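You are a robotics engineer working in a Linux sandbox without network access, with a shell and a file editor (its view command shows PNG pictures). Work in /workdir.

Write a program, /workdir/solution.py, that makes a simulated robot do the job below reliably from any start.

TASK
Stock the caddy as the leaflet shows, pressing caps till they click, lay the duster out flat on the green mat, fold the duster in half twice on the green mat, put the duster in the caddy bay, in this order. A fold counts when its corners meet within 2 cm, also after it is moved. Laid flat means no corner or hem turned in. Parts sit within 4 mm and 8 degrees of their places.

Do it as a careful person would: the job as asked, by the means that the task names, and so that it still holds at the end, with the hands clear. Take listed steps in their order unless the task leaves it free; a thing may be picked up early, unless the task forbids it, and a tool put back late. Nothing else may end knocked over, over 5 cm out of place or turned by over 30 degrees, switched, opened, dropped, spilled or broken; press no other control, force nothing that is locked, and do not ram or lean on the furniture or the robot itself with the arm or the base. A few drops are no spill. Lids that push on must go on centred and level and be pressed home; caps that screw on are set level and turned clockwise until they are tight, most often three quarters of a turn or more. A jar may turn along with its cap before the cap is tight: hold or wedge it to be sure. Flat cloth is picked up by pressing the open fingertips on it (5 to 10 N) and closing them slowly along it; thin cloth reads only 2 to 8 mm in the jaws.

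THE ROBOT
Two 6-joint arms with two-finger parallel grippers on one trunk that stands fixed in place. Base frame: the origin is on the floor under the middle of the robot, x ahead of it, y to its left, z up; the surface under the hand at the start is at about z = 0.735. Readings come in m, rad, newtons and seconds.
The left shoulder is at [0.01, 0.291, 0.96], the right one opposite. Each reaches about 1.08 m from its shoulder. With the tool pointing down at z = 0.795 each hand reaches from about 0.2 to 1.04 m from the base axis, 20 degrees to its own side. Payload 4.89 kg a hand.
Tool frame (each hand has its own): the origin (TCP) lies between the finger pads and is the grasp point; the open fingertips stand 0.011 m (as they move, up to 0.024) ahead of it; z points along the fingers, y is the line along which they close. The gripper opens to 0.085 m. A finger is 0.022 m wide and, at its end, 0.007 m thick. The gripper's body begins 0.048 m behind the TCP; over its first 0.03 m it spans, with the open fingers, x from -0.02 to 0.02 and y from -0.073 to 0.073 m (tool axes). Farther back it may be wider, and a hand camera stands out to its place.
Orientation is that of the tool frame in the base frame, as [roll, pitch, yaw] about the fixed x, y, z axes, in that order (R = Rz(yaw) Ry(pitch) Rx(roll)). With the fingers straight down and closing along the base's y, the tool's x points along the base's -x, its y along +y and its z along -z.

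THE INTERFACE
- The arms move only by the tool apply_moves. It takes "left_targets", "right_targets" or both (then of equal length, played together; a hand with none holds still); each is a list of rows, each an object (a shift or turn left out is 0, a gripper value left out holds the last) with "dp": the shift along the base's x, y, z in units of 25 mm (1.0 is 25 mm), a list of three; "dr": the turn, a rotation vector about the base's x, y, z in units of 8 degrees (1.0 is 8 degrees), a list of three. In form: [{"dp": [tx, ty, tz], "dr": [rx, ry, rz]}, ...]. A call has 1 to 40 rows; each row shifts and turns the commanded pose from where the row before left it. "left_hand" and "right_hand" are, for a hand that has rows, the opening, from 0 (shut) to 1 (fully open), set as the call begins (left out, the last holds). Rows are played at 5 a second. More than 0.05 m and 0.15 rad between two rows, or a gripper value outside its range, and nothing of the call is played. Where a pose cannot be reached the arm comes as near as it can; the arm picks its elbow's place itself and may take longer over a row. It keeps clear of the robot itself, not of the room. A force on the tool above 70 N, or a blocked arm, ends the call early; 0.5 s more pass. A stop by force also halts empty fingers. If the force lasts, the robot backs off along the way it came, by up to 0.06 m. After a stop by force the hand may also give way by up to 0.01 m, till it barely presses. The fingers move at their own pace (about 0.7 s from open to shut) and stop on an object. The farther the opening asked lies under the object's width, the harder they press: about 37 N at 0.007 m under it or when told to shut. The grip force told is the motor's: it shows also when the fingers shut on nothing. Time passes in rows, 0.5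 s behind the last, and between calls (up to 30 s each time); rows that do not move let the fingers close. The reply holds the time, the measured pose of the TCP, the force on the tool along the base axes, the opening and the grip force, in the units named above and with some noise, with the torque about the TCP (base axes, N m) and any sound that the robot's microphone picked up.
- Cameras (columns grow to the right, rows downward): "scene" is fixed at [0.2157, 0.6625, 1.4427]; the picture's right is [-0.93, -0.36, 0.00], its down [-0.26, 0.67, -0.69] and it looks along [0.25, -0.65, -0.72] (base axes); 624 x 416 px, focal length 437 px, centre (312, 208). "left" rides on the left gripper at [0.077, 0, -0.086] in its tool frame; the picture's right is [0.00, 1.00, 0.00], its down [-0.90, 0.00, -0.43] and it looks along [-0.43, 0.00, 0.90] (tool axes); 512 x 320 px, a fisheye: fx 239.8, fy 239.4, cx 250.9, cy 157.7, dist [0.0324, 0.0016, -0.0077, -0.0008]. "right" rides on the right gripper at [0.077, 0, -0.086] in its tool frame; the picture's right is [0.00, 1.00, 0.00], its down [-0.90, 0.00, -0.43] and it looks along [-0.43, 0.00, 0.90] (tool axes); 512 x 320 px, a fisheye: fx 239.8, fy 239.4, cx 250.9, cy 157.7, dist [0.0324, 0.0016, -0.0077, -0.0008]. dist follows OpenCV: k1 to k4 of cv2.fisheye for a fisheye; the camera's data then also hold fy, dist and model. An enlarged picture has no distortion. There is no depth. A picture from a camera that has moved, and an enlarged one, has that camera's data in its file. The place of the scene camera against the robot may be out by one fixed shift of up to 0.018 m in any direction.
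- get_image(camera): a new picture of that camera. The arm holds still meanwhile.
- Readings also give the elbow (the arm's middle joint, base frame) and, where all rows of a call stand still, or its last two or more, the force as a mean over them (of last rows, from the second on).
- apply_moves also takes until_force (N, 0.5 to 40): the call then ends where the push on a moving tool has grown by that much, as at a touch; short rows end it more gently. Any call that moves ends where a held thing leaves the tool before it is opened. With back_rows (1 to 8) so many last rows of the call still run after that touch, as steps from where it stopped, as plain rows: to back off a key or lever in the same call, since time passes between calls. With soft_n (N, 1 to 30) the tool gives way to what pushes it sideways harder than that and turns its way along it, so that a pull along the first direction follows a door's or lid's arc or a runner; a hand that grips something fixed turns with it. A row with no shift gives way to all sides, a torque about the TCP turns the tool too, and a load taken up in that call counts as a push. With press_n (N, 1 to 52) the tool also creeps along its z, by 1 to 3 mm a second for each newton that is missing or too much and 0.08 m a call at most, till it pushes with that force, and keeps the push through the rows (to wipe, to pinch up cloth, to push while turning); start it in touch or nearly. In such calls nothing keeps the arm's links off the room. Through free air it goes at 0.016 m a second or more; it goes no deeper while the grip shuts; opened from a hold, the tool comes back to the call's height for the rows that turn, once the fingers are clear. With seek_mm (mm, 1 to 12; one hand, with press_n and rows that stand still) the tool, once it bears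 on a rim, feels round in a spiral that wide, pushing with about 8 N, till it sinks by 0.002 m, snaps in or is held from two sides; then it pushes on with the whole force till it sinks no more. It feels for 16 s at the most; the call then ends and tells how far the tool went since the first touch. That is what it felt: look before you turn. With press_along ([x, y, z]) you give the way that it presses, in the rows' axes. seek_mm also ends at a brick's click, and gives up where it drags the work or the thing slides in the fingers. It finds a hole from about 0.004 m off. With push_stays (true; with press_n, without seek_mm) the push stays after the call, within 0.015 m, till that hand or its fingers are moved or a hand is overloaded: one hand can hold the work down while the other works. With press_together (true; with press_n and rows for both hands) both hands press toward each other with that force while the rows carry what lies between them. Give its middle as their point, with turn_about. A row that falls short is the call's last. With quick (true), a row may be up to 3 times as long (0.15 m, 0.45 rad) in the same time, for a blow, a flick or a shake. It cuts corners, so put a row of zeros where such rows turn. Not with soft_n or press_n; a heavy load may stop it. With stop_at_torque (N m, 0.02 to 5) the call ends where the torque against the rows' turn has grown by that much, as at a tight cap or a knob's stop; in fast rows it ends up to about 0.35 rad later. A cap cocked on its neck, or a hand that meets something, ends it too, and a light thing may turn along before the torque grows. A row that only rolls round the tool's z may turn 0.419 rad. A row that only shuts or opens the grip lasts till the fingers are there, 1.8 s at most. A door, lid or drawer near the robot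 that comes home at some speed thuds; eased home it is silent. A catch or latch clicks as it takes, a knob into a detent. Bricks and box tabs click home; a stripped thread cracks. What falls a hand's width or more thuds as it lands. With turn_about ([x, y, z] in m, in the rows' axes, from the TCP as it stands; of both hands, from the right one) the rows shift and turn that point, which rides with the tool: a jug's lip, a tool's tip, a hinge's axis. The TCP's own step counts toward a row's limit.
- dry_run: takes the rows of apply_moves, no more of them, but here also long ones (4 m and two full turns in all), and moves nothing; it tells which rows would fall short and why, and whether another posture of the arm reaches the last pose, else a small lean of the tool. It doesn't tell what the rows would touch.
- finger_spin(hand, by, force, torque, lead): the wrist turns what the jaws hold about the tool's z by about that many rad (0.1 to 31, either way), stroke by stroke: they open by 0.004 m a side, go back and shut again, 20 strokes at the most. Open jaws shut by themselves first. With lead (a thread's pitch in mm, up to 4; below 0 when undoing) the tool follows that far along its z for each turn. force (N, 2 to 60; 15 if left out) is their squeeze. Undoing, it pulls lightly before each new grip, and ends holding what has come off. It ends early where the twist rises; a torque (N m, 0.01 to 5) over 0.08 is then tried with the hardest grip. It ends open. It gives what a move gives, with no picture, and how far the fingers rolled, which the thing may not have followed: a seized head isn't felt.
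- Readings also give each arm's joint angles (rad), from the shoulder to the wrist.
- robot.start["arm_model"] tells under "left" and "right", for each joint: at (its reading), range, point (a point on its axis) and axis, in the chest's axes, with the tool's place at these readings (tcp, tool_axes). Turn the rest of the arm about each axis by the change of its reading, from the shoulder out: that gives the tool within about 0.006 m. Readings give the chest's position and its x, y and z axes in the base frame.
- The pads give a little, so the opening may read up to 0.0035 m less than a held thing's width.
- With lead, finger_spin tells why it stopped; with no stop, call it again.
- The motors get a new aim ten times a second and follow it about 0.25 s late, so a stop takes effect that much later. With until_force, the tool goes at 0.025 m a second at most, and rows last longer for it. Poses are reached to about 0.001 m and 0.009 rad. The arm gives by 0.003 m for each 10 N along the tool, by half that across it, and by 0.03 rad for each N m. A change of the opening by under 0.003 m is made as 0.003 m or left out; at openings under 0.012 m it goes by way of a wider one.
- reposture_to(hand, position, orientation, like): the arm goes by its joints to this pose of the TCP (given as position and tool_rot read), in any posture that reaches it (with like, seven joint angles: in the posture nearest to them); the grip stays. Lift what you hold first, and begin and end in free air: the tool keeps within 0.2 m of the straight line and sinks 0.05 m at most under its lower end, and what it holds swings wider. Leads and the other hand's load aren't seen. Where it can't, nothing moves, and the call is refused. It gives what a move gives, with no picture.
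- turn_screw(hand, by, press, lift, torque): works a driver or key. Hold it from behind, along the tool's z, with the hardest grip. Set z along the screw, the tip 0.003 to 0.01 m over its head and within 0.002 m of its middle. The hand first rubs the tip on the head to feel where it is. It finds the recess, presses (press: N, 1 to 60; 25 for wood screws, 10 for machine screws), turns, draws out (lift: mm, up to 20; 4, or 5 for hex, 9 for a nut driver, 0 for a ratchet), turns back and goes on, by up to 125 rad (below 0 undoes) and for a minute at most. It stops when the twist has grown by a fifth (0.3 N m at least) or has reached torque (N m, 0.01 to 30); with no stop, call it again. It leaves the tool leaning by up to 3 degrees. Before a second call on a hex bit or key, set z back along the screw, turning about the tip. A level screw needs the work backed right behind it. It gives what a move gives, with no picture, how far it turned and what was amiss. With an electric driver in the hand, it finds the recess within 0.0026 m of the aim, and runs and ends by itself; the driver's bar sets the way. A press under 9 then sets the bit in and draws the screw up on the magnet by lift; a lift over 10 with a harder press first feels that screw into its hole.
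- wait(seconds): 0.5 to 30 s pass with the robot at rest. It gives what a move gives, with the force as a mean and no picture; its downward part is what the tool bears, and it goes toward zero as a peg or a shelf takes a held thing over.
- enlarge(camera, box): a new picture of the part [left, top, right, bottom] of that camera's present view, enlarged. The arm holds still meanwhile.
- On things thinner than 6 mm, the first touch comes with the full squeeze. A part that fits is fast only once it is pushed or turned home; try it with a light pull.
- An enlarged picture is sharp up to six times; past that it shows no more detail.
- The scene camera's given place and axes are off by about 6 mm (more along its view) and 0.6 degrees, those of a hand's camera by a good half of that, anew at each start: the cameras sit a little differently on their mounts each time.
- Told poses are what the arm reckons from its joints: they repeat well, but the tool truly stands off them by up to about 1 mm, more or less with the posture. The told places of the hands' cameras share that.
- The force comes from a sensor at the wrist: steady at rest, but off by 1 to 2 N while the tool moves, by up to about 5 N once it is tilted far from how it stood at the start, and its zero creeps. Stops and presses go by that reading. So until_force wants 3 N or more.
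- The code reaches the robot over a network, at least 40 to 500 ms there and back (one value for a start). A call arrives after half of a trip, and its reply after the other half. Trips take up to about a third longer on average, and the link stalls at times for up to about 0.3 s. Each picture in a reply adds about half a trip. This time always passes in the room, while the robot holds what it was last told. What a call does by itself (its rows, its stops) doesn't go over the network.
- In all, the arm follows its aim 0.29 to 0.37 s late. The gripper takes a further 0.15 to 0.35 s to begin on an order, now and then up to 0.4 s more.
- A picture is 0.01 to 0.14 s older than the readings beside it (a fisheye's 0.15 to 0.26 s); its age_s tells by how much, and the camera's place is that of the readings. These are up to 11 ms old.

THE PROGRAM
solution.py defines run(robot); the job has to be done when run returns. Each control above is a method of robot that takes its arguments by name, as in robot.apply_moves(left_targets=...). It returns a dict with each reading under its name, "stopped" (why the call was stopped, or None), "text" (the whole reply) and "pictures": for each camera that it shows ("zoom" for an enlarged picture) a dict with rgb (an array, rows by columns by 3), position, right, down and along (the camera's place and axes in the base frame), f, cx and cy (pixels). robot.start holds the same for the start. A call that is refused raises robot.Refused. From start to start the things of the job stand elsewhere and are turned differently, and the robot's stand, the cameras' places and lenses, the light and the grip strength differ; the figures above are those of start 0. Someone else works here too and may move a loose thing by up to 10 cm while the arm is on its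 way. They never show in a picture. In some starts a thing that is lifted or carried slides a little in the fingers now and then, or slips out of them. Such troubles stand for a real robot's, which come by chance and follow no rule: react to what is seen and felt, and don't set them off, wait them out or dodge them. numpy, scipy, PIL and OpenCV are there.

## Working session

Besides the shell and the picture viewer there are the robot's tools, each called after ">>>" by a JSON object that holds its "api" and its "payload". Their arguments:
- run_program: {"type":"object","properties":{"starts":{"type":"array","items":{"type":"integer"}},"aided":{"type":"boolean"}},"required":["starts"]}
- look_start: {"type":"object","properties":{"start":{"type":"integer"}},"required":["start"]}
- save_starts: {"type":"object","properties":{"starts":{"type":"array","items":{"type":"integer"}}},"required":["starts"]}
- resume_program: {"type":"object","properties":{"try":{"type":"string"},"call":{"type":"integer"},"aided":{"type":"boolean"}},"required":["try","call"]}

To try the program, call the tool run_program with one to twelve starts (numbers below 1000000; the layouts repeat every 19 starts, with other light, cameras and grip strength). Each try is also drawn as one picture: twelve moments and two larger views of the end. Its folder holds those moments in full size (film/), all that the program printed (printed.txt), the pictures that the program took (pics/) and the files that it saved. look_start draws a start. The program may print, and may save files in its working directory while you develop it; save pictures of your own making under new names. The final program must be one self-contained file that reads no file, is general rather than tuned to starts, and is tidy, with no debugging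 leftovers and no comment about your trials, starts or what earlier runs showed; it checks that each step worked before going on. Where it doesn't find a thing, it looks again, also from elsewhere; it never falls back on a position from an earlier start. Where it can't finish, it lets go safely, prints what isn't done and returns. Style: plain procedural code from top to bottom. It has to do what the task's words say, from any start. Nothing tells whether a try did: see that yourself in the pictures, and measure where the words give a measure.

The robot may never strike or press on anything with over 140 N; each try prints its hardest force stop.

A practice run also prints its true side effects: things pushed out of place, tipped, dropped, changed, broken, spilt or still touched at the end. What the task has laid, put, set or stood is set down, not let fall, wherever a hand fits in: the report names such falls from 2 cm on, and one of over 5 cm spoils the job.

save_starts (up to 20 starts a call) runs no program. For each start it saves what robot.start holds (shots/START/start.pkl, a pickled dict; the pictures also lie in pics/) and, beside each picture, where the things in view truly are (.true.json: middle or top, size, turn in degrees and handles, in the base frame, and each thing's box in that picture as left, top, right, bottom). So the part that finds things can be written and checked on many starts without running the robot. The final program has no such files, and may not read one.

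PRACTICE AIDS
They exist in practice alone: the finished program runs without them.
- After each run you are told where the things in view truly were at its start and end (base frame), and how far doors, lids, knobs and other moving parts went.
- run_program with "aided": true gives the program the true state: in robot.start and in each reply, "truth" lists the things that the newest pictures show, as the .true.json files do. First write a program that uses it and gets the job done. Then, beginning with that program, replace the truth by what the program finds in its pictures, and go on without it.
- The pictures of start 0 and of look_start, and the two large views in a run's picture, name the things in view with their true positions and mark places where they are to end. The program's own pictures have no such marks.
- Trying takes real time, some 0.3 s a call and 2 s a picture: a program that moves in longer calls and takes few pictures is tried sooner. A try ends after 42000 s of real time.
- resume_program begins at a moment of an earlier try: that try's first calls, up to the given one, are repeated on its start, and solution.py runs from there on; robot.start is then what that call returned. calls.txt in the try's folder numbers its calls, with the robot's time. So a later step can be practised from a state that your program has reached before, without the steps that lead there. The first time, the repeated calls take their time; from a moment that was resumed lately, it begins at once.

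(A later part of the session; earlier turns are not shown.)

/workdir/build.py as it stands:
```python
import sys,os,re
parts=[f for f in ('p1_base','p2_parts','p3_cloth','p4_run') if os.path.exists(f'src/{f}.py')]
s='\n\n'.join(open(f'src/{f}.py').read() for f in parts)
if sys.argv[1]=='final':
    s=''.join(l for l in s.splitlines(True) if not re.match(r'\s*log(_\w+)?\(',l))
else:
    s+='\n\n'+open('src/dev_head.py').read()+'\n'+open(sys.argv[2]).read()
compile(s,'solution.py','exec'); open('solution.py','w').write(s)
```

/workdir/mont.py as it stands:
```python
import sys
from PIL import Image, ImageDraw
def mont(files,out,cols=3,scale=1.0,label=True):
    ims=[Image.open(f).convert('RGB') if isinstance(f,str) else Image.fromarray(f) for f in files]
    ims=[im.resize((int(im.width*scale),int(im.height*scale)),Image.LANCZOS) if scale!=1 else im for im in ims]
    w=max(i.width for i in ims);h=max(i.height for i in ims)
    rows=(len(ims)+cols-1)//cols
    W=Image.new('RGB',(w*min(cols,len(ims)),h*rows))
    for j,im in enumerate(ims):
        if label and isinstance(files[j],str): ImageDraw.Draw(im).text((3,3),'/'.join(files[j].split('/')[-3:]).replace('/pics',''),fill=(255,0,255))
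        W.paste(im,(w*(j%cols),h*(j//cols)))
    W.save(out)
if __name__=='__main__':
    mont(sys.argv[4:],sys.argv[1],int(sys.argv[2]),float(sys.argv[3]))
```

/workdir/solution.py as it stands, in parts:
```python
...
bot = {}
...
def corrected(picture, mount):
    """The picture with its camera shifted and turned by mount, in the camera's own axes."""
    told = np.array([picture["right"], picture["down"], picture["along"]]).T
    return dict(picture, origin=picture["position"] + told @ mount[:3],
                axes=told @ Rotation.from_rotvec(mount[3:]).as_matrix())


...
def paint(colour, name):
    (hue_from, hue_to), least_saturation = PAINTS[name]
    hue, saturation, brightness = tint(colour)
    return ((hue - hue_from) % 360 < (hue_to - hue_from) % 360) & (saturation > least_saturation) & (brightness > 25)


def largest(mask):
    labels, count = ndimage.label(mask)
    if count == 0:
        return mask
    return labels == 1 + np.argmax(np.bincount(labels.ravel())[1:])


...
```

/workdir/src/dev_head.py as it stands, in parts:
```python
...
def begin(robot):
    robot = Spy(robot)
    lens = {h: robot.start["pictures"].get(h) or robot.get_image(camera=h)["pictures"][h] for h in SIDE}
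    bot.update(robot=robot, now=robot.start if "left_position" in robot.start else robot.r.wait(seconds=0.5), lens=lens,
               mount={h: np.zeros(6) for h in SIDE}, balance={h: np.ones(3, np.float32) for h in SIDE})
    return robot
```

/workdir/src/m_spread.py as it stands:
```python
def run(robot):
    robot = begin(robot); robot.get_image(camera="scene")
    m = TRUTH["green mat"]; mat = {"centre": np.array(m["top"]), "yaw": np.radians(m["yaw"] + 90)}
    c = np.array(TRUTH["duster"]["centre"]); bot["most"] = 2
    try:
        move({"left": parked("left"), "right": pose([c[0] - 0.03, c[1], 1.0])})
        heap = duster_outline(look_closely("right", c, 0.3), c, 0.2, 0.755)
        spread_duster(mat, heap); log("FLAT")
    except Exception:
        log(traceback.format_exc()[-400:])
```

```bash
cd /workdir; for d in runs/011*; do echo $d; grep -vE "press|T shape|T stretched|T before rel" $d/log.txt | sed 's/np.float64//g' | cut -c1-150; done; python3 mont.py v/a.png 5 0.45 $(for d in runs/011*; do ls $d/plan_*.png | tail -n +2; done)
```

```text
runs/011_start0
[4 w9 c3] spread 0 edges 0 grips 0
[19 w73 c8] pinched [0.0075] [(0.7645)]
[41 w210 c21] hangs right 0.26
[41 w211 c22] tip [ 0.005  0.021 -0.254]
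[47 w241 c26]  T before air grasp 0.11 1.378 [[-24, -58, -12], [29, 0, -19], [-9, -73, 221], [-34, 4, 108]]
[51 w262 c27] air grasp left 0.0024
[79 w406 c42] hangs left 0.284
[79 w408 c43] tip [ 0.018  0.003 -0.277]
[86 w439 c47]  T before air grasp 0.09 1.397 [[10, -33, 214], [-20, -33, 220], [-92, 59, 33], [-33, -1, -12]]
[89 w454 c48] air grasp right 0.0015
[117 w626 c63] hangs right 0.364
[117 w629 c64] tip [ 0.05   0.03  -0.358]
[128 w687 c68]  T before air grasp 0.13 1.375 [[48, -124, 115], [2, -14, -43], [-7, -43, 61], [11, -72, 347]]
[133 w709 c69] air grasp left 0.0024
[159 w840 c84] hangs left 0.26
[159 w842 c85] tip [ 0.035 -0.037 -0.254]
[169 w889 c89]  T before air grasp 0.15 1.368 [[-1, 89, 10], [9, 77, 217], [2, 21, -29], [65, 10, -125]]
[173 w911 c90] air grasp right 0.0024
[198 w1090 c105] hangs right 0.264
[198 w1092 c106] tip [ 0.04  -0.017 -0.257]
[212 w1200 c111]  T before air grasp 0.15 1.408 [[9, -63, 160], [0, 21, -6], [-12, -9, -24], [95, -59, 165]]
[216 w1228 c112] air grasp left 0.0027
[242 w1381 c127] hangs left 0.252
[242 w1382 c128] tip [ 0.041 -0.023 -0.246]
[253 w1442 c132]  T before air grasp 0.11 1.402 [[-38, 5, 5], [8, 49, 262], [6, 66, 236], [-34, 50, 1]]
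[258 w1470 c133] air grasp right 0.0033
[284 w1639 c148] hangs right 0.256
[284 w1641 c149] tip [ 0.046 -0.015 -0.249]
[298 w1728 c154]  T before air grasp 0.08 1.397 [[10, -45, 235], [-72, -63, 3], [5, -30, -12], [2, -44, 180]]
[302 w1750 c155] air grasp left 0.0024
[313 w1818 c161] TXT left hand out of reach, approached as far as the arm can: row 3 (row 3: joint 3 at its end (1 is at the shoulder); short by 0.009
[315 w1818 c161]  let_go(list(SIDE))
    ~~~~~~^^^^^^^^^^^^
  File "solution.py", line 376, in let_go
    move({h: shifted(here(h), UP * 0.08) for h in hands}, step=0.025)
    ~~~~^^^^^^^^^^^^^^^^^^^^^^^^^^^^^^^^^^^^^^^^^^^^^^^^^^^^^^^^^^^^^
  File "solution.py", line 150, in move
    raise RuntimeError(f"the {hand} hand can't get to where it is needed")
RuntimeError: the left hand can't get to where it is needed

runs/011_start1
[3 w5 c3] spread 0 edges 0 grips 0
[16 w48 c8] pinched [0.0031] [(0.7624)]
[37 w190 c21] hangs right 0.256
[37 w192 c22] tip [-0.056  0.028 -0.25 ]
[43 w217 c26]  T before air grasp 0.13 1.362 [[-49, -71, 37], [14, 2, -26], [38, -99, 91], [15, -83, 144]]
[49 w246 c27] air grasp left 0.0028
[76 w354 c42] hangs left 0.26
[76 w355 c43] tip [-0.032 -0.04  -0.253]
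[83 w373 c47]  T before air grasp 0.14 1.383 [[61, 60, 7], [-7, 40, 230], [-17, 49, -8], [60, 29, -118]]
[86 w385 c48] air grasp right 0.0025
[112 w514 c63] hangs right 0.28
[112 w516 c64] tip [ 0.011 -0.04  -0.274]
[127 w589 c69]  T before air grasp 0.14 1.381 [[-25, -21, 130], [-93, -60, -19], [-4, -12, -26], [16, -118, 167]]
[130 w602 c70] air grasp left 0.0019
[156 w738 c85] hangs left 0.24
[156 w739 c86] tip [ 0.011 -0.061 -0.234]
[164 w787 c90]  T before air grasp 0.11 1.391 [[27, 55, -139], [43, 67, 17], [-5, 71, 208], [41, 68, -30]]
[167 w804 c91] air grasp right 0.0025
[192 w949 c106] hangs right 0.284
[192 w951 c107] tip [ 0.032 -0.04  -0.278]
[207 w1042 c112]  T before air grasp 0.13 1.364 [[95, -73, 140], [4, -15, 130], [-66, -61, -15], [15, -14, -26]]
[209 w1058 c113] air grasp left 0.0019
[235 w1241 c128] hangs left 0.264
[235 w1243 c129] tip [ 0.067 -0.017 -0.257]
[246 w1326 c133]  T before air grasp 0.16 1.387 [[-3, 42, -25], [46, 9, -110], [21, 105, 36], [19, 89, 227]]
[251 w1363 c134] air grasp right 0.0025
[275 w1506 c149] hangs right 0.208
[275 w1507 c150] tip [ 0.051 -0.039 -0.202]
[290 w1587 c155]  T before air grasp 0.13 1.382 [[11, -84, -75], [61, -94, 105], [29, -89, 41], [11, -3, -95]]
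[293 w1605 c156] air grasp left 0.0025
[305 w1673 c162] TXT left hand out of reach, approached as far as the arm can: row 3 (row 3: joint 3 at its end (1 is at the shoulder); short by 0.008
[306 w1673 c162]  let_go(list(SIDE))
    ~~~~~~^^^^^^^^^^^^
  File "solution.py", line 376, in let_go
    move({h: shifted(here(h), UP * 0.08) for h in hands}, step=0.025)
    ~~~~^^^^^^^^^^^^^^^^^^^^^^^^^^^^^^^^^^^^^^^^^^^^^^^^^^^^^^^^^^^^^
  File "solution.py", line 150, in move
    raise RuntimeError(f"the {hand} hand can't get to where it is needed")
RuntimeError: the left hand can't get to where it is needed

runs/011_start18
[5 w10 c3] spread 0 edges 0 grips 0
[21 w87 c8] pinched [0.0037] [(0.7669)]
[45 w213 c21] hangs right 0.28
[45 w216 c22] tip [ 0.016  0.03  -0.274]
[56 w256 c26]  T before air grasp 0.1 1.364 [[64, -1, 7], [7, 22, -23], [21, -21, 256], [25, -61, 131]]
[59 w267 c27] air grasp left 0.0015
[88 w407 c42] hangs left 0.352
[88 w409 c43] lobe [ 0.067  0.049 -0.213] 0.229
[104 w507 c48]  T before air grasp 0.12 1.398 [[54, 79, -57], [39, 92, 219], [48, 167, -4], [-39, 41, -161]]
[108 w531 c49] air grasp right 0.0019
[116 w586 c52] span 0.233 [-0.2 -3.  -1. ] [1.  2.6 0. ] 0.0015 0.0019
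[136 w665 c61]  T laid 0.51 0.781 [[631, 134, 738], [794, 328, 739], [584, 233, 738], [658, 22, 739]]
[136 w665 c61] flat? 0.5 [0.228 0.132 0.256 0.245] [0.009 0.017 0.008 0.016]
[136 w665 c61] spread 1 edges 0 grips 0
[154 w713 c66] pinched [0.0067] [(0.7639)]
[178 w797 c79] hangs left 0.204
[178 w799 c80] tip [ 0.054  0.004 -0.197]
[192 w846 c84]  T before air grasp 0.14 1.353 [[40, 28, -87], [-11, -12, -22], [44, 40, 19], [-7, 79, -47]]
[196 w864 c85] air grasp right 0.003
[225 w1072 c100] hangs right 0.252
[225 w1077 c101] tip [ 0.015 -0.025 -0.245]
[242 w1200 c106]  T before air grasp 0.11 1.4 [[70, -66, 182], [14, -41, 254], [-8, 42, 11], [41, 12, -23]]
[246 w1232 c107] air grasp left 0.003
[276 w1436 c122] hangs left 0.256
[276 w1442 c123] tip [ 0.037  0.035 -0.251]
[292 w1537 c128]  T before air grasp 0.1 1.41 [[17, 53, 6], [23, -36, -11], [1, 31, 278], [31, 62, 223]]
[297 w1568 c129] air grasp right 0.0044
[326 w1762 c144] hangs right 0.268
[326 w1766 c145] tip [ 0.006  0.025 -0.262]
[336 w1823 c149]  T before air grasp 0.11 1.407 [[4, -13, 106], [-2, -36, 288], [89, -38, 38], [56, -13, -59]]
[343 w1857 c150] air grasp left 0.003
[372 w2014 c165] hangs left 0.248
[372 w2018 c166] tip [ 0.034  0.047 -0.242]
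[388 w2096 c171]  T before air grasp 0.11 1.418 [[6, -6, -26], [-47, 69, -30], [24, 42, 155], [45, 71, 176]]
[392 w2114 c172] air grasp right 0.0019
[422 w2306 c187] hangs right 0.344
[422 w2310 c188] tip [ 0.008 -0.027 -0.338]
[438 w2410 c193]  T before air grasp 0.09 1.392 [[11, -37, 330], [15, -27, 78], [1, -5, -35], [22, -23, 109]]
[442 w2432 c194] air grasp left 0.0022
[472 w2580 c209] hangs left 0.356
[472 w2583 c210] lobe [ 0.077  0.019 -0.212] 0.227
[487 w2657 c215]  T before air grasp 0.11 1.373 [[-15, 51, -170], [52, -15, -59], [31, 96, 189], [-41, 26, -45]]
[492 w2686 c216] air grasp right 0.0085
[500 w2736 c219] span 0.218 [-0.1 -1.9 -0.7] [0.5 1.3 0.2] 0.0022 0.0052
[519 w2821 c228]  T laid 0.82 0.767 [[539, 58, 753], [809, 71, 738], [802, 325, 738], [561, 352, 738]]
[519 w2821 c228] flat? 0.802 [0.261 0.263 0.248 0.289] [0.01  0.016 0.025 0.006]
[519 w2822 c229] spread 2 edges 2 grips 1
[537 w2876 c234] pinched [0.003, 0.0041] [(0.7643), (0.7638)]
[544 w2914 c237] span 0.267 [-0.6 -2.5 -1. ] [0.7 1.7 0. ] 0.0022 0.0019
[563 w2995 c246]  T laid 0.85 0.766 [[749, 36, 752], [534, 47, 738], [527, 337, 742], [758, 327, 741]]
[563 w2995 c246] flat? 0.804 [0.234 0.29  0.257 0.283] [0.032 0.005 0.003 0.015]
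[563 w2995 c246] Traceback (most recent call last):
  File "solution.py", line 629, in run
    spread_duster(mat, heap); log("FLAT")
    ~~~~~~~~~~~~~^^^^^^^^^^^
  File "solution.py", line 583, in spread_duster
    raise RuntimeError("the duster does not lie flat")
RuntimeError: the duster does not lie flat

runs/011_start19
[5 w8 c3] spread 0 edges 0 grips 0
[21 w80 c8] pinched [0.0039] [(0.7658)]
[45 w245 c21] hangs right 0.26
[45 w249 c22] tip [-0.004  0.02  -0.254]
[52 w284 c26]  T before air grasp 0.12 1.362 [[-11, -40, -19], [21, -7, -19], [4, -83, 203], [-58, -12, 74]]
[58 w326 c27] air grasp left 0.0036
[90 w485 c42] hangs left 0.26
[90 w488 c43] tip [ 0.034 -0.051 -0.254]
[100 w542 c47]  T before air grasp 0.1 1.395 [[14, 72, 188], [22, 73, 211], [110, 83, 10], [-2, 84, -23]]
[104 w563 c48] air grasp right 0.0023
[133 w728 c63] hangs right 0.256
[133 w731 c64] tip [ 0.036  0.017 -0.251]
[145 w796 c68]  T before air grasp 0.1 1.398 [[-51, -33, -6], [-36, -27, -26], [7, -58, 100], [12, -53, 150]]
[152 w838 c69] air grasp left 0.0021
[180 w973 c84] hangs left 0.392
[180 w975 c85] lobe [ 0.066 -0.005 -0.217] 0.226
[193 w1033 c89]  T before air grasp 0.1 1.359 [[8, 64, 178], [1, 77, -75], [58, 44, -204], [-10, 92, -59]]
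[200 w1071 c90] air grasp right 0.0036
[208 w1139 c93] span 0.22 [-0.2 -2.2  1. ] [0.  3.4 0.4] 0.0021 0.0036
[226 w1248 c102]  T laid 0.26 0.78 [[552, 269, 738], [510, 61, 769], [459, 29, 738], [503, 76, 773]]
[226 w1248 c102] flat? 0.242 [0.141 0.203 0.078 0.251] [0.015 0.039 0.015 0.059]
[226 w1248 c102] spread 1 edges 0 grips 0
[241 w1299 c107] pinched [0.0021] [(0.7678)]
[264 w1416 c120] hangs left 0.292
[264 w1419 c121] tip [ 0.025 -0.033 -0.286]
[275 w1470 c125]  T before air grasp 0.16 1.365 [[12, 61, 33], [36, 12, -75], [8, 81, 19], [31, 89, 255]]
[281 w1500 c126] air grasp right 0.0021
[310 w1703 c141] hangs right 0.272
[310 w1707 c142] tip [ 0.058 -0.012 -0.266]
[325 w1787 c147]  T before air grasp 0.14 1.409 [[23, -27, 4], [47, -115, 207], [36, -69, 138], [-1, 9, -28]]
[329 w1811 c148] air grasp left 0.0016
[358 w1976 c163] hangs left 0.348
[358 w1980 c164] lobe [ 0.08  -0.05  -0.207] 0.227
[370 w2042 c168]  T before air grasp 0.14 1.389 [[6, 55, -77], [37, 45, -175], [10, 65, -29], [17, 107, 196]]
[373 w2056 c169] air grasp right 0.0
[396 w2191 c183] hangs left 0.292
[396 w2194 c184] tip [ 0.033 -0.004 -0.286]
[409 w2270 c188]  T before air grasp 0.13 1.389 [[-25, 13, 4], [38, 19, -94], [-14, 23, 50], [12, 51, 280]]
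[413 w2293 c189] air grasp right 0.0029
[441 w2458 c204] hangs right 0.268
[441 w2461 c205] tip [ 0.064  0.004 -0.262]
[454 w2548 c209]  T before air grasp 0.14 1.382 [[14, -53, 242], [67, -127, 208], [10, -94, 88], [1, -12, -23]]
[457 w2567 c210] air grasp left 0.0016
[485 w2762 c225] hangs left 0.312
[485 w2767 c226] tip [ 0.054  0.013 -0.307]
[500 w2864 c231]  T before air grasp 0.15 1.384 [[-4, 20, 23], [7, 8, -64], [2, 48, 79], [26, 72, 272]]
[504 w2889 c232] air grasp right 0.0021
[533 w3071 c247] hangs right 0.276
[533 w3075 c248] tip [ 0.057 -0.022 -0.269]
[548 w3174 c253]  T before air grasp 0.15 1.388 [[24, -26, 17], [62, -94, 253], [5, -64, 62], [17, 8, -58]]
[553 w3202 c254] air grasp left 0.0021
[565 w3280 c260] TXT left hand out of reach, approached as far as the arm can: row 3 (row 3: joint 3 at its end (1 is at the shoulder); short by 0.01 
[567 w3280 c260]  let_go(list(SIDE))
    ~~~~~~^^^^^^^^^^^^
  File "solution.py", line 376, in let_go
    move({h: shifted(here(h), UP * 0.08) for h in hands}, step=0.025)
    ~~~~^^^^^^^^^^^^^^^^^^^^^^^^^^^^^^^^^^^^^^^^^^^^^^^^^^^^^^^^^^^^^
  File "solution.py", line 150, in move
    raise RuntimeError(f"the {hand} hand can't get to where it is needed")
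RuntimeError: the left hand can't get to where it is needed

runs/011_start37
[3 w4 c3] spread 0 edges 0 grips 0
[20 w91 c8] pinched [0.0059] [(0.7661)]
[41 w218 c21] hangs right 0.292
[41 w219 c22] tip [ 0.003  0.029 -0.287]
[48 w258 c26]  T before air grasp 0.12 1.369 [[22, 1, -45], [-6, 23, -10], [9, -29, 272], [32, -25, 100]]
[52 w273 c27] air grasp left 0.0021
[76 w411 c42] hangs left 0.308
[76 w412 c43] tip [ 0.006 -0.056 -0.302]
[84 w465 c47]  T before air grasp 0.15 1.403 [[33, 101, 43], [10, 59, 324], [26, 92, 64], [18, -1, -64]]
[88 w493 c48] air grasp right 0.0024
[112 w642 c63] hangs right 0.22
[112 w643 c64] tip [ 0.007  0.051 -0.214]
[120 w679 c68]  T before air grasp 0.14 1.384 [[3, -45, -7], [90, -30, -116], [11, -63, -28], [-40, -54, 191]]
[126 w708 c69] air grasp left 0.0028
[151 w838 c84] hangs left 0.272
[151 w839 c85] tip [ 0.02   0.038 -0.266]
[166 w919 c90]  T before air grasp 0.13 1.393 [[-14, 56, 151], [58, 35, 135], [-36, 33, -41], [-16, -5, -23]]
[170 w949 c91] air grasp right 0.0101
[195 w1089 c106] hangs right 0.356
[195 w1089 c107] tip [ 0.007 -0.047 -0.351]
[209 w1165 c112]  T before air grasp 0.14 1.387 [[-41, -88, 107], [7, 7, -25], [-72, -54, 81], [-12, -48, 355]]
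[212 w1180 c113] air grasp left 0.0018
[237 w1315 c128] hangs left 0.348
[237 w1316 c129] lobe [ 0.007 -0.072 -0.218] 0.229
[246 w1353 c133]  T before air grasp 0.17 1.398 [[-2, 90, -4], [-5, 72, 204], [21, 50, -63], [86, 33, -149]]
[249 w1374 c134] air grasp right 0.0024
[257 w1438 c137] span 0.257 [-0.6 -2.1 -0.4] [ 0.5  4.2 -0.8] 0.0018 0.0024
[274 w1516 c146]  T laid 0.71 0.764 [[705, 132, 739], [828, 363, 746], [566, 259, 744], [642, 17, 744]]
[274 w1516 c146] flat? 0.696 [0.252 0.156 0.311 0.281] [0.004 0.005 0.02  0.004]
[274 w1517 c147] spread 1 edges 1 grips 1
[290 w1574 c152] pinched [0.0032, 0.0018] [(0.7633), (0.7639)]
[299 w1616 c155] span 0.274 [-0.5 -2.3 -0.3] [ 0.1  3.3 -1. ] 0.0028 0.0018
[315 w1669 c164]  T laid 0.98 0.75 [[512, 361, 738], [786, 320, 750], [774, 45, 740], [481, 68, 738]]
[315 w1669 c164] flat? 0.942 [0.285 0.28  0.276 0.288] [0.004 0.011 0.002 0.008]
[315 w1669 c166] spread 2 edges 4 grips 2
[326 w1698 c171] pinched [0.0024, 0.0024] [(0.7643), (0.7636)]
[333 w1732 c174] span 0.267 [-0.5 -1.8 -0.1] [ 0.5  2.9 -1. ] 0.0024 0.0024
[348 w1790 c183]  T laid 0.97 0.754 [[788, 331, 754], [518, 329, 738], [502, 42, 743], [780, 38, 754]]
[348 w1790 c183] flat? 0.934 [0.276 0.288 0.265 0.291] [0.002 0.011 0.002 0.011]
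[348 w1790 c183] Traceback (most recent call last):
  File "solution.py", line 629, in run
    spread_duster(mat, heap); log("FLAT")
    ~~~~~~~~~~~~~^^^^^^^^^^^
  File "solution.py", line 583, in spread_duster
    raise RuntimeError("the duster does not lie flat")
RuntimeError: the duster does not lie flat

runs/011_start6
[3 w5 c3] spread 0 edges 0 grips 0
[18 w63 c8] pinched [0.0027] [(0.7626)]
[40 w196 c21] hangs right 0.184
[40 w198 c22] tip [-0.036  0.006 -0.178]
[46 w234 c26]  T before air grasp 0.11 1.378 [[28, -10, -33], [31, 8, -47], [26, -70, 22], [2, -42, 35]]
[49 w257 c27] air grasp left 0.004
[78 w440 c42] hangs left 0.26
[78 w443 c43] tip [ 0.038 -0.005 -0.255]
[90 w519 c47]  T before air grasp 0.11 1.391 [[10, 68, 221], [16, 78, 232], [72, 37, 10], [54, 31, -9]]
[96 w565 c48] air grasp right 0.004
[121 w709 c63] hangs right 0.232
[121 w711 c64] tip [ 0.042  0.003 -0.226]
[133 w778 c68]  T before air grasp 0.1 1.417 [[22, 18, -29], [22, 27, -39], [-9, -20, 145], [-3, -45, 162]]
[139 w828 c69] air grasp left 0.004
[165 w1026 c84] hangs left 0.228
[165 w1029 c85] tip [ 0.044  0.013 -0.222]
[178 w1145 c90]  T before air grasp 0.12 1.404 [[27, 68, 198], [40, 73, 214], [48, 57, 6], [40, 53, -2]]
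[182 w1177 c91] air grasp right 0.0035
[208 w1369 c106] hangs right 0.212
[208 w1371 c107] tip [ 0.026  0.009 -0.205]
[219 w1444 c111]  T before air grasp 0.09 1.417 [[29, 23, -44], [35, 26, -57], [-6, -15, 115], [-9, -18, 131]]
[225 w1492 c112] air grasp left 0.004
[250 w1710 c127] hangs left 0.196
[250 w1713 c128] tip [ 0.046  0.007 -0.19 ]
[263 w1818 c132]  T before air grasp 0.12 1.415 [[37, 81, 190], [54, 83, 183], [74, 35, -1], [60, 33, -9]]
[269 w1874 c133] air grasp right 0.0035
[294 w2040 c148] hangs right 0.244
[294 w2042 c149] tip [ 0.058 -0.01  -0.238]
[307 w2115 c153]  T before air grasp 0.09 1.413 [[21, -8, -22], [31, 3, -27], [-6, -50, 156], [2, -70, 169]]
[313 w2162 c154] air grasp left 0.0047
[324 w2237 c160] TXT left hand out of reach, approached as far as the arm can: row 3 (row 3: joint 3 at its end (1 is at the shoulder); short by 0.008
[326 w2237 c160]  let_go(list(SIDE))
    ~~~~~~^^^^^^^^^^^^
  File "solution.py", line 376, in let_go
    move({h: shifted(here(h), UP * 0.08) for h in hands}, step=0.025)
    ~~~~^^^^^^^^^^^^^^^^^^^^^^^^^^^^^^^^^^^^^^^^^^^^^^^^^^^^^^^^^^^^^
  File "solution.py", line 150, in move
    raise RuntimeError(f"the {hand} hand can't get to where it is needed")
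RuntimeError: the left hand can't get to where it is needed
```

```bash
cd /workdir
cat > mv.py <<'E'
import sys,json,numpy as np,cv2
from PIL import Image
from mont import mont
import solution as S
def load(f):
    c=json.load(open(f.replace('.png','.json'))); c={k:(np.array(v) if isinstance(v,list) else v) for k,v in c.items()}; c['rgb']=np.array(Image.open(f).convert('RGB'))
    v=S.corrected(c,np.zeros(6)); v['colour']=c['rgb'].astype(np.float32); return v
if __name__=='__main__':
    ims=[]
    for f in sys.argv[4:]:
        v=load(f); m=S.largest(S.ndimage.binary_opening(S.paint(v['colour'],'duster'),iterations=2)); im=v['rgb'].copy()
        cv2.drawContours(im,cv2.findContours(m.astype(np.uint8),cv2.RETR_LIST,cv2.CHAIN_APPROX_NONE)[0],-1,(255,0,0),1)
        ims.append(np.ascontiguousarray(im[::-1,::-1][:,96:416]))
    mont(ims,sys.argv[1],int(sys.argv[2]),float(sys.argv[3]))
E
python3 mv.py v/a.png 8 0.65 $(ls runs/011_start1/pics/*zoom.png | sed -n '6,9p;14,17p')  $(ls runs/011_start6/pics/*zoom.png | sed -n '2,9p')
```

```text
(no output)
```

View /workdir/v/a.png

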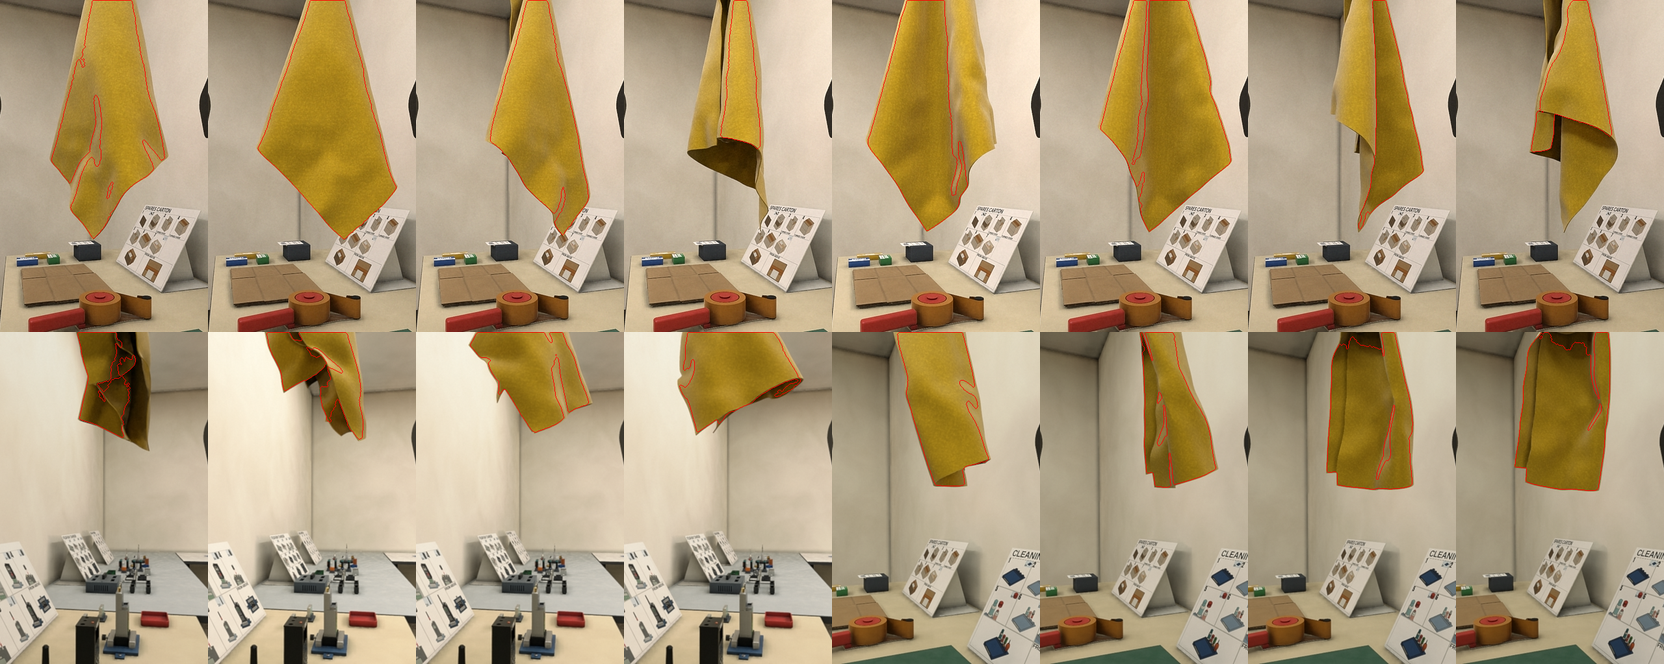

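```bash
cd /workdir && ls && cat build.py && cat src/dev_head.py && cat src/p1_base.py
```

```text
__pycache__
build.py
devlib.py
hv.py
log.txt
mont.py
mv.py
pics
runs
shots
solution.py
src
start0
truth.py
v
import sys,os,re
parts=[f for f in ('p1_base','p2_parts','p3_cloth','p4_run') if os.path.exists(f'src/{f}.py')]
s='\n\n'.join(open(f'src/{f}.py').read() for f in parts)
if sys.argv[1]=='final':
    s=''.join(l for l in s.splitlines(True) if not re.match(r'\s*log(_\w+)?\(',l))
else:
    s+='\n\n'+open('src/dev_head.py').read()+'\n'+open(sys.argv[2]).read()
compile(s,'solution.py','exec'); open('solution.py','w').write(s)
import os, time, pickle, traceback
_log = open("log.txt", "a"); _t0 = time.time(); _n = [0]
def log(*a): print(f"[{bot['now']['t']:.0f} w{time.time()-_t0:.0f} c{_n[0]}]", *a, file=_log, flush=True)
def log_picture(name, colour): cv2.imwrite(f"{name}_{_n[0]:03d}.png", np.clip(colour, 0, 255).astype(np.uint8)[..., ::-1])
TRUTH = {}
def log_truth(tag, hand):
    if not TRUTH: return
    if hand: bot["robot"].get_image(camera="scene")
    d = TRUTH.get("duster")
    if d:
        k = np.array(d["own_corners"])
        log(" T", tag, d["lies_open"], d["top_z"], np.round((k - (here(hand)[:3] if hand else 0)) * 1000).astype(int).tolist())
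def startno(): return int(os.getcwd().split("start")[-1].split("_")[0])
class Spy:
    def __init__(s, r):
        s.r = r; s.start = r.start; s.Refused = r.Refused; s.seen(r.start)
    def seen(s, got):
        for t in got.get("truth") or []: TRUTH[t["name"]] = t
    def __getattr__(s, name):
        def call(**k):
            got = getattr(s.r, name)(**k); _n[0] += 1; s.seen(got)
            if got.get("stopped") and "as was asked" not in got["stopped"]: log("STOP", got["stopped"][:260])
            if name == "dry_run":
                if "every row" not in got["text"]: log("DRY", got["text"][:140])
            elif name not in ("enlarge", "get_image"):
                for l in got["text"].split("\n"):
                    if not l.startswith(("t:", "left_", "right_", "chest", "stopped", "left joints allow", "right joints allow", "stops so far")): log("TXT", l[:220])
            return got
        return call
def begin(robot):
    robot = Spy(robot)
    lens = {h: robot.start["pictures"].get(h) or robot.get_image(camera=h)["pictures"][h] for h in SIDE}
    bot.update(robot=robot, now=robot.start if "left_position" in robot.start else robot.r.wait(seconds=0.5), lens=lens,
               mount={h: np.zeros(6) for h in SIDE}, balance={h: np.ones(3, np.float32) for h in SIDE})
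    return robot
"""Stock the cleaning caddy, spread the duster, fold it twice and put it in the caddy bay.

A hand's pose is six numbers: the TCP (x, y, z), the yaw of the tool, and its lean, a level
vector that points where the fingers point and is as long as their angle from straight down.
"""
import cv2
import numpy as np
from scipy import ndimage
from scipy.optimize import least_squares
from scipy.spatial.transform import Rotation

TABLE = 0.735
OPEN = 0.085
UP = np.array([0.0, 0.0, 1.0])
SIDE = {"left": 1, "right": -1}
OTHER = {"left": "right", "right": "left"}
DOWN = np.diag([-1.0, 1.0, -1.0])
LENS = np.array([0.077, 0.0, -0.086])
LENS_AXES = np.array([[0.0, -0.903, -0.43], [1.0, 0.0, 0.0], [0.0, -0.43, 0.903]])

bot = {}


# ---------------------------------------------------------------- geometry

def heading(angle):
    return np.array([np.cos(angle), np.sin(angle), 0.0])


def bearing(vector):
    return np.arctan2(vector[1], vector[0])


def spin(angle):
    return Rotation.from_rotvec([0.0, 0.0, angle]).as_matrix()


def wrap(angle, period=2 * np.pi):
    return (angle + period / 2) % period - period / 2


def length(vector):
    return np.linalg.norm(vector, axis=-1)


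def unit(vector):
    return vector / (length(vector)[..., None] + 1e-12)


def at_height(point, z):
    return np.array([point[0], point[1], z])


def pose(point, yaw=0.0, lean=0.0, toward=None):
    """The fingers lean toward the bearing given, or else away from the hand's camera."""
    way = heading(yaw if toward is None else toward)
    return np.array([*point, yaw, lean * way[0], lean * way[1]])


def shifted(start, shift):
    return start + np.array([*shift, 0.0, 0.0, 0.0])


def tool_axes(where):
    return Rotation.from_rotvec([where[5], -where[4], 0.0]).as_matrix() @ spin(where[3]) @ DOWN


# ---------------------------------------------------------------- readings and moves

def here(hand):
    now = bot["now"]
    axes = Rotation.from_euler("xyz", now[hand + "_tool_rot"]).as_matrix()
    lean = unit(axes[:2, 2]) * np.arccos(np.clip(-axes[2, 2], -1, 1))
    twist = Rotation.from_rotvec([lean[1], -lean[0], 0.0]).as_matrix().T @ axes @ DOWN
    joints = now[hand + "_joint angles"]
    wound = SIDE[hand] * (joints[6] - joints[0])
    return np.array([*now[hand + "_position"], wound + wrap(bearing(twist[:, 0]) - wound), *lean])


def gap(hand):
    return bot["now"][hand + "_gripper_width"]


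def force(hand):
    return np.array(bot["now"][hand + "_force"])


def easy_yaw(hand, point):
    """The yaw at which the wrist stands in the middle of its range."""
    reach = np.array([point[0] - 0.06, point[1] - 0.42 * SIDE[hand]])
    return bearing(reach) + SIDE[hand] * np.arcsin(min(1.0, 0.13 / length(reach)))


def rows_through(start, path):
    rows = []
    for before, after in zip([start, *path], path):
        turn = Rotation.from_matrix(tool_axes(after) @ tool_axes(before).T).as_rotvec()
        rows.append({"dp": ((after[:3] - before[:3]) / 0.025).tolist(),
                     "dr": (turn / np.radians(8)).tolist()})
    return rows


def play(paths, jaws=None, **options):
    """Run the hands through lists of poses; returns why they were stopped, or None."""
    rows = {hand: rows_through(here(hand), path) for hand, path in paths.items()}
    for hand, opening in (jaws or {}).items():
        options[hand + "_hand"] = float(np.clip(opening / OPEN, 0, 1))
    count = len(next(iter(rows.values())))
    calls = -(-count // 40)
    for k in range(calls):
        part = slice(k * count // calls, (k + 1) * count // calls)
        targets = {hand + "_targets": rows[hand][part] for hand in rows}
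        bot["now"] = bot["robot"].apply_moves(**targets, **options)
        stopped = bot["now"]["stopped"]
        if stopped and ("passed its limit" in stopped or "blocked" in stopped):
            raise RuntimeError("an arm ran into something")
        if stopped:
            return stopped
    return None


def line(starts, goals, step=0.045, turn=0.13, ease=0.0):
    """Straight paths of equal length; ease, up to 1, softens their start and end."""
    need = max(max(length(goals[h][:3] - starts[h][:3]) / step,
                   (abs(goals[h][3] - starts[h][3]) + length(goals[h][4:] - starts[h][4:])) / turn)
               for h in goals)
    count = max(1, int(np.ceil(need * (1 + ease))))
    share = np.arange(1, count + 1) / count
    share = share - ease * np.sin(2 * np.pi * share) / (2 * np.pi)
    return {h: [starts[h] + s * (goals[h] - starts[h]) for s in share] for h in goals}


def route(stops, **pace):
    """One path through several sets of goals."""
    starts = {hand: here(hand) for hand in stops[0]}
    paths = {hand: [] for hand in starts}
    for goals in stops:
        for hand, part in line(starts, goals, **pace).items():
            paths[hand] += part
        starts = goals
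    return paths


def move(*stops, jaws=None, **pace):
    """Go through the goals; False if something left the fingers on the way."""
    if play(route(stops, **pace), jaws):
        return False
    for hand, goal in stops[-1].items():
        if length(here(hand)[:3] - goal[:3]) > 0.015:
            raise RuntimeError(f"the {hand} hand can't get to where it is needed")
    return True


def reachable(*stops):
    paths = route(stops, step=0.25, turn=0.6)
    targets = {hand + "_targets": rows_through(here(hand), paths[hand]) for hand in paths}
    return "every row is in reach" in bot["robot"].dry_run(**targets)["text"]


def stay(hands, rows=2, jaws=None, **options):
    return play({hand: [here(hand)] * rows for hand in hands}, jaws, **options)


def set_jaws(jaws):
    stay(list(jaws), 2, jaws)


def feel(goals, newtons, step=0.005):
    """Creep toward the goals; True if something was met on the way."""
    return play(route([goals], step=step), until_force=newtons) is not None


def parked(hand):
    return pose([0.46, 0.50 * SIDE[hand] + 0.08, 1.10])


def park(*hands):
    """Rise clear of everything on the table, then go aside."""
    lifted = {hand: here(hand) for hand in hands}
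    for where in lifted.values():
        where[2] = max(where[2], 0.95)
    move(lifted, {hand: parked(hand) for hand in hands})


# ---------------------------------------------------------------- cameras

def corrected(picture, mount):
    """The picture with its camera shifted and turned by mount, in the camera's own axes."""
    told = np.array([picture["right"], picture["down"], picture["along"]]).T
    return dict(picture, origin=picture["position"] + told @ mount[:3],
                axes=told @ Rotation.from_rotvec(mount[3:]).as_matrix())


def project(view, points):
    x, y, z = np.moveaxis((points - view["origin"]) @ view["axes"], -1, 0)
    if view.get("model") != "fisheye":
        z = np.maximum(z, 1e-4)
        return np.stack([view["cx"] + view["f"] * x / z, view["cy"] + view["f"] * y / z], -1)
    off = np.hypot(x, y) + 1e-12
    angle = np.arctan2(off, z)
    scale = angle * np.polyval([*view["dist"][::-1], 1.0], angle ** 2) / off
    return np.stack([view["cx"] + view["f"] * x * scale, view["cy"] + view["fy"] * y * scale], -1)


def prepared(hand, picture):
    view = corrected(picture, bot["mount"][hand])
    view["colour"] = picture["rgb"].astype(np.float32) * bot["balance"][hand]
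    return view


def look(hand):
    return prepared(hand, bot["robot"].get_image(camera=hand)["pictures"][hand])


def look_closely(hand, point, size):
    """An enlarged picture of a field of that size round the point."""
    where = here(hand)
    axes = tool_axes(where)
    lens = dict(bot["lens"][hand], origin=where[:3] + axes @ LENS, axes=axes @ LENS_AXES)
    half = min(158.0, lens["f"] * np.arctan(size / 2 / length(point - lens["origin"])))
    u, v = np.clip(project(lens, point), half, np.array([512, 320]) - half)
    box = [float(edge) for edge in (u - half, v - half, u + half, v + half)]
    return prepared(hand, bot["robot"].enlarge(camera=hand, box=box)["pictures"]["zoom"])


def sample(image, pixels):
    pixels = pixels.astype(np.float32)
    return cv2.remap(image, pixels[..., 0], pixels[..., 1], cv2.INTER_LINEAR)


def plan_view(view, centre, half, z, cell=0.001):
    """The picture laid out on a level plane: its colours, and the place of each cell."""
    steps = np.arange(half, -half, -cell)
    x, y = np.meshgrid(centre[0] + steps, centre[1] + steps, indexing="ij")
    places = np.stack([x, y, np.full_like(x, z)], -1)
    return sample(view["colour"], project(view, places)), places


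def tint(colour):
    """Hue in degrees, saturation from 0 to 1, and brightness."""
    soft = cv2.GaussianBlur(colour, (3, 3), 0)
    return np.moveaxis(cv2.cvtColor(soft, cv2.COLOR_RGB2HSV), -1, 0)


def paint(colour, name):
    (hue_from, hue_to), least_saturation = PAINTS[name]
    hue, saturation, brightness = tint(colour)
    return ((hue - hue_from) % 360 < (hue_to - hue_from) % 360) & (saturation > least_saturation) & (brightness > 25)


def largest(mask):
    labels, count = ndimage.label(mask)
    if count == 0:
        return mask
    return labels == 1 + np.argmax(np.bincount(labels.ravel())[1:])


PAINTS = {"duster": ((38, 64), 0.58), "mat": ((100, 175), 0.18), "caddy": ((195, 245), 0.25)}
```

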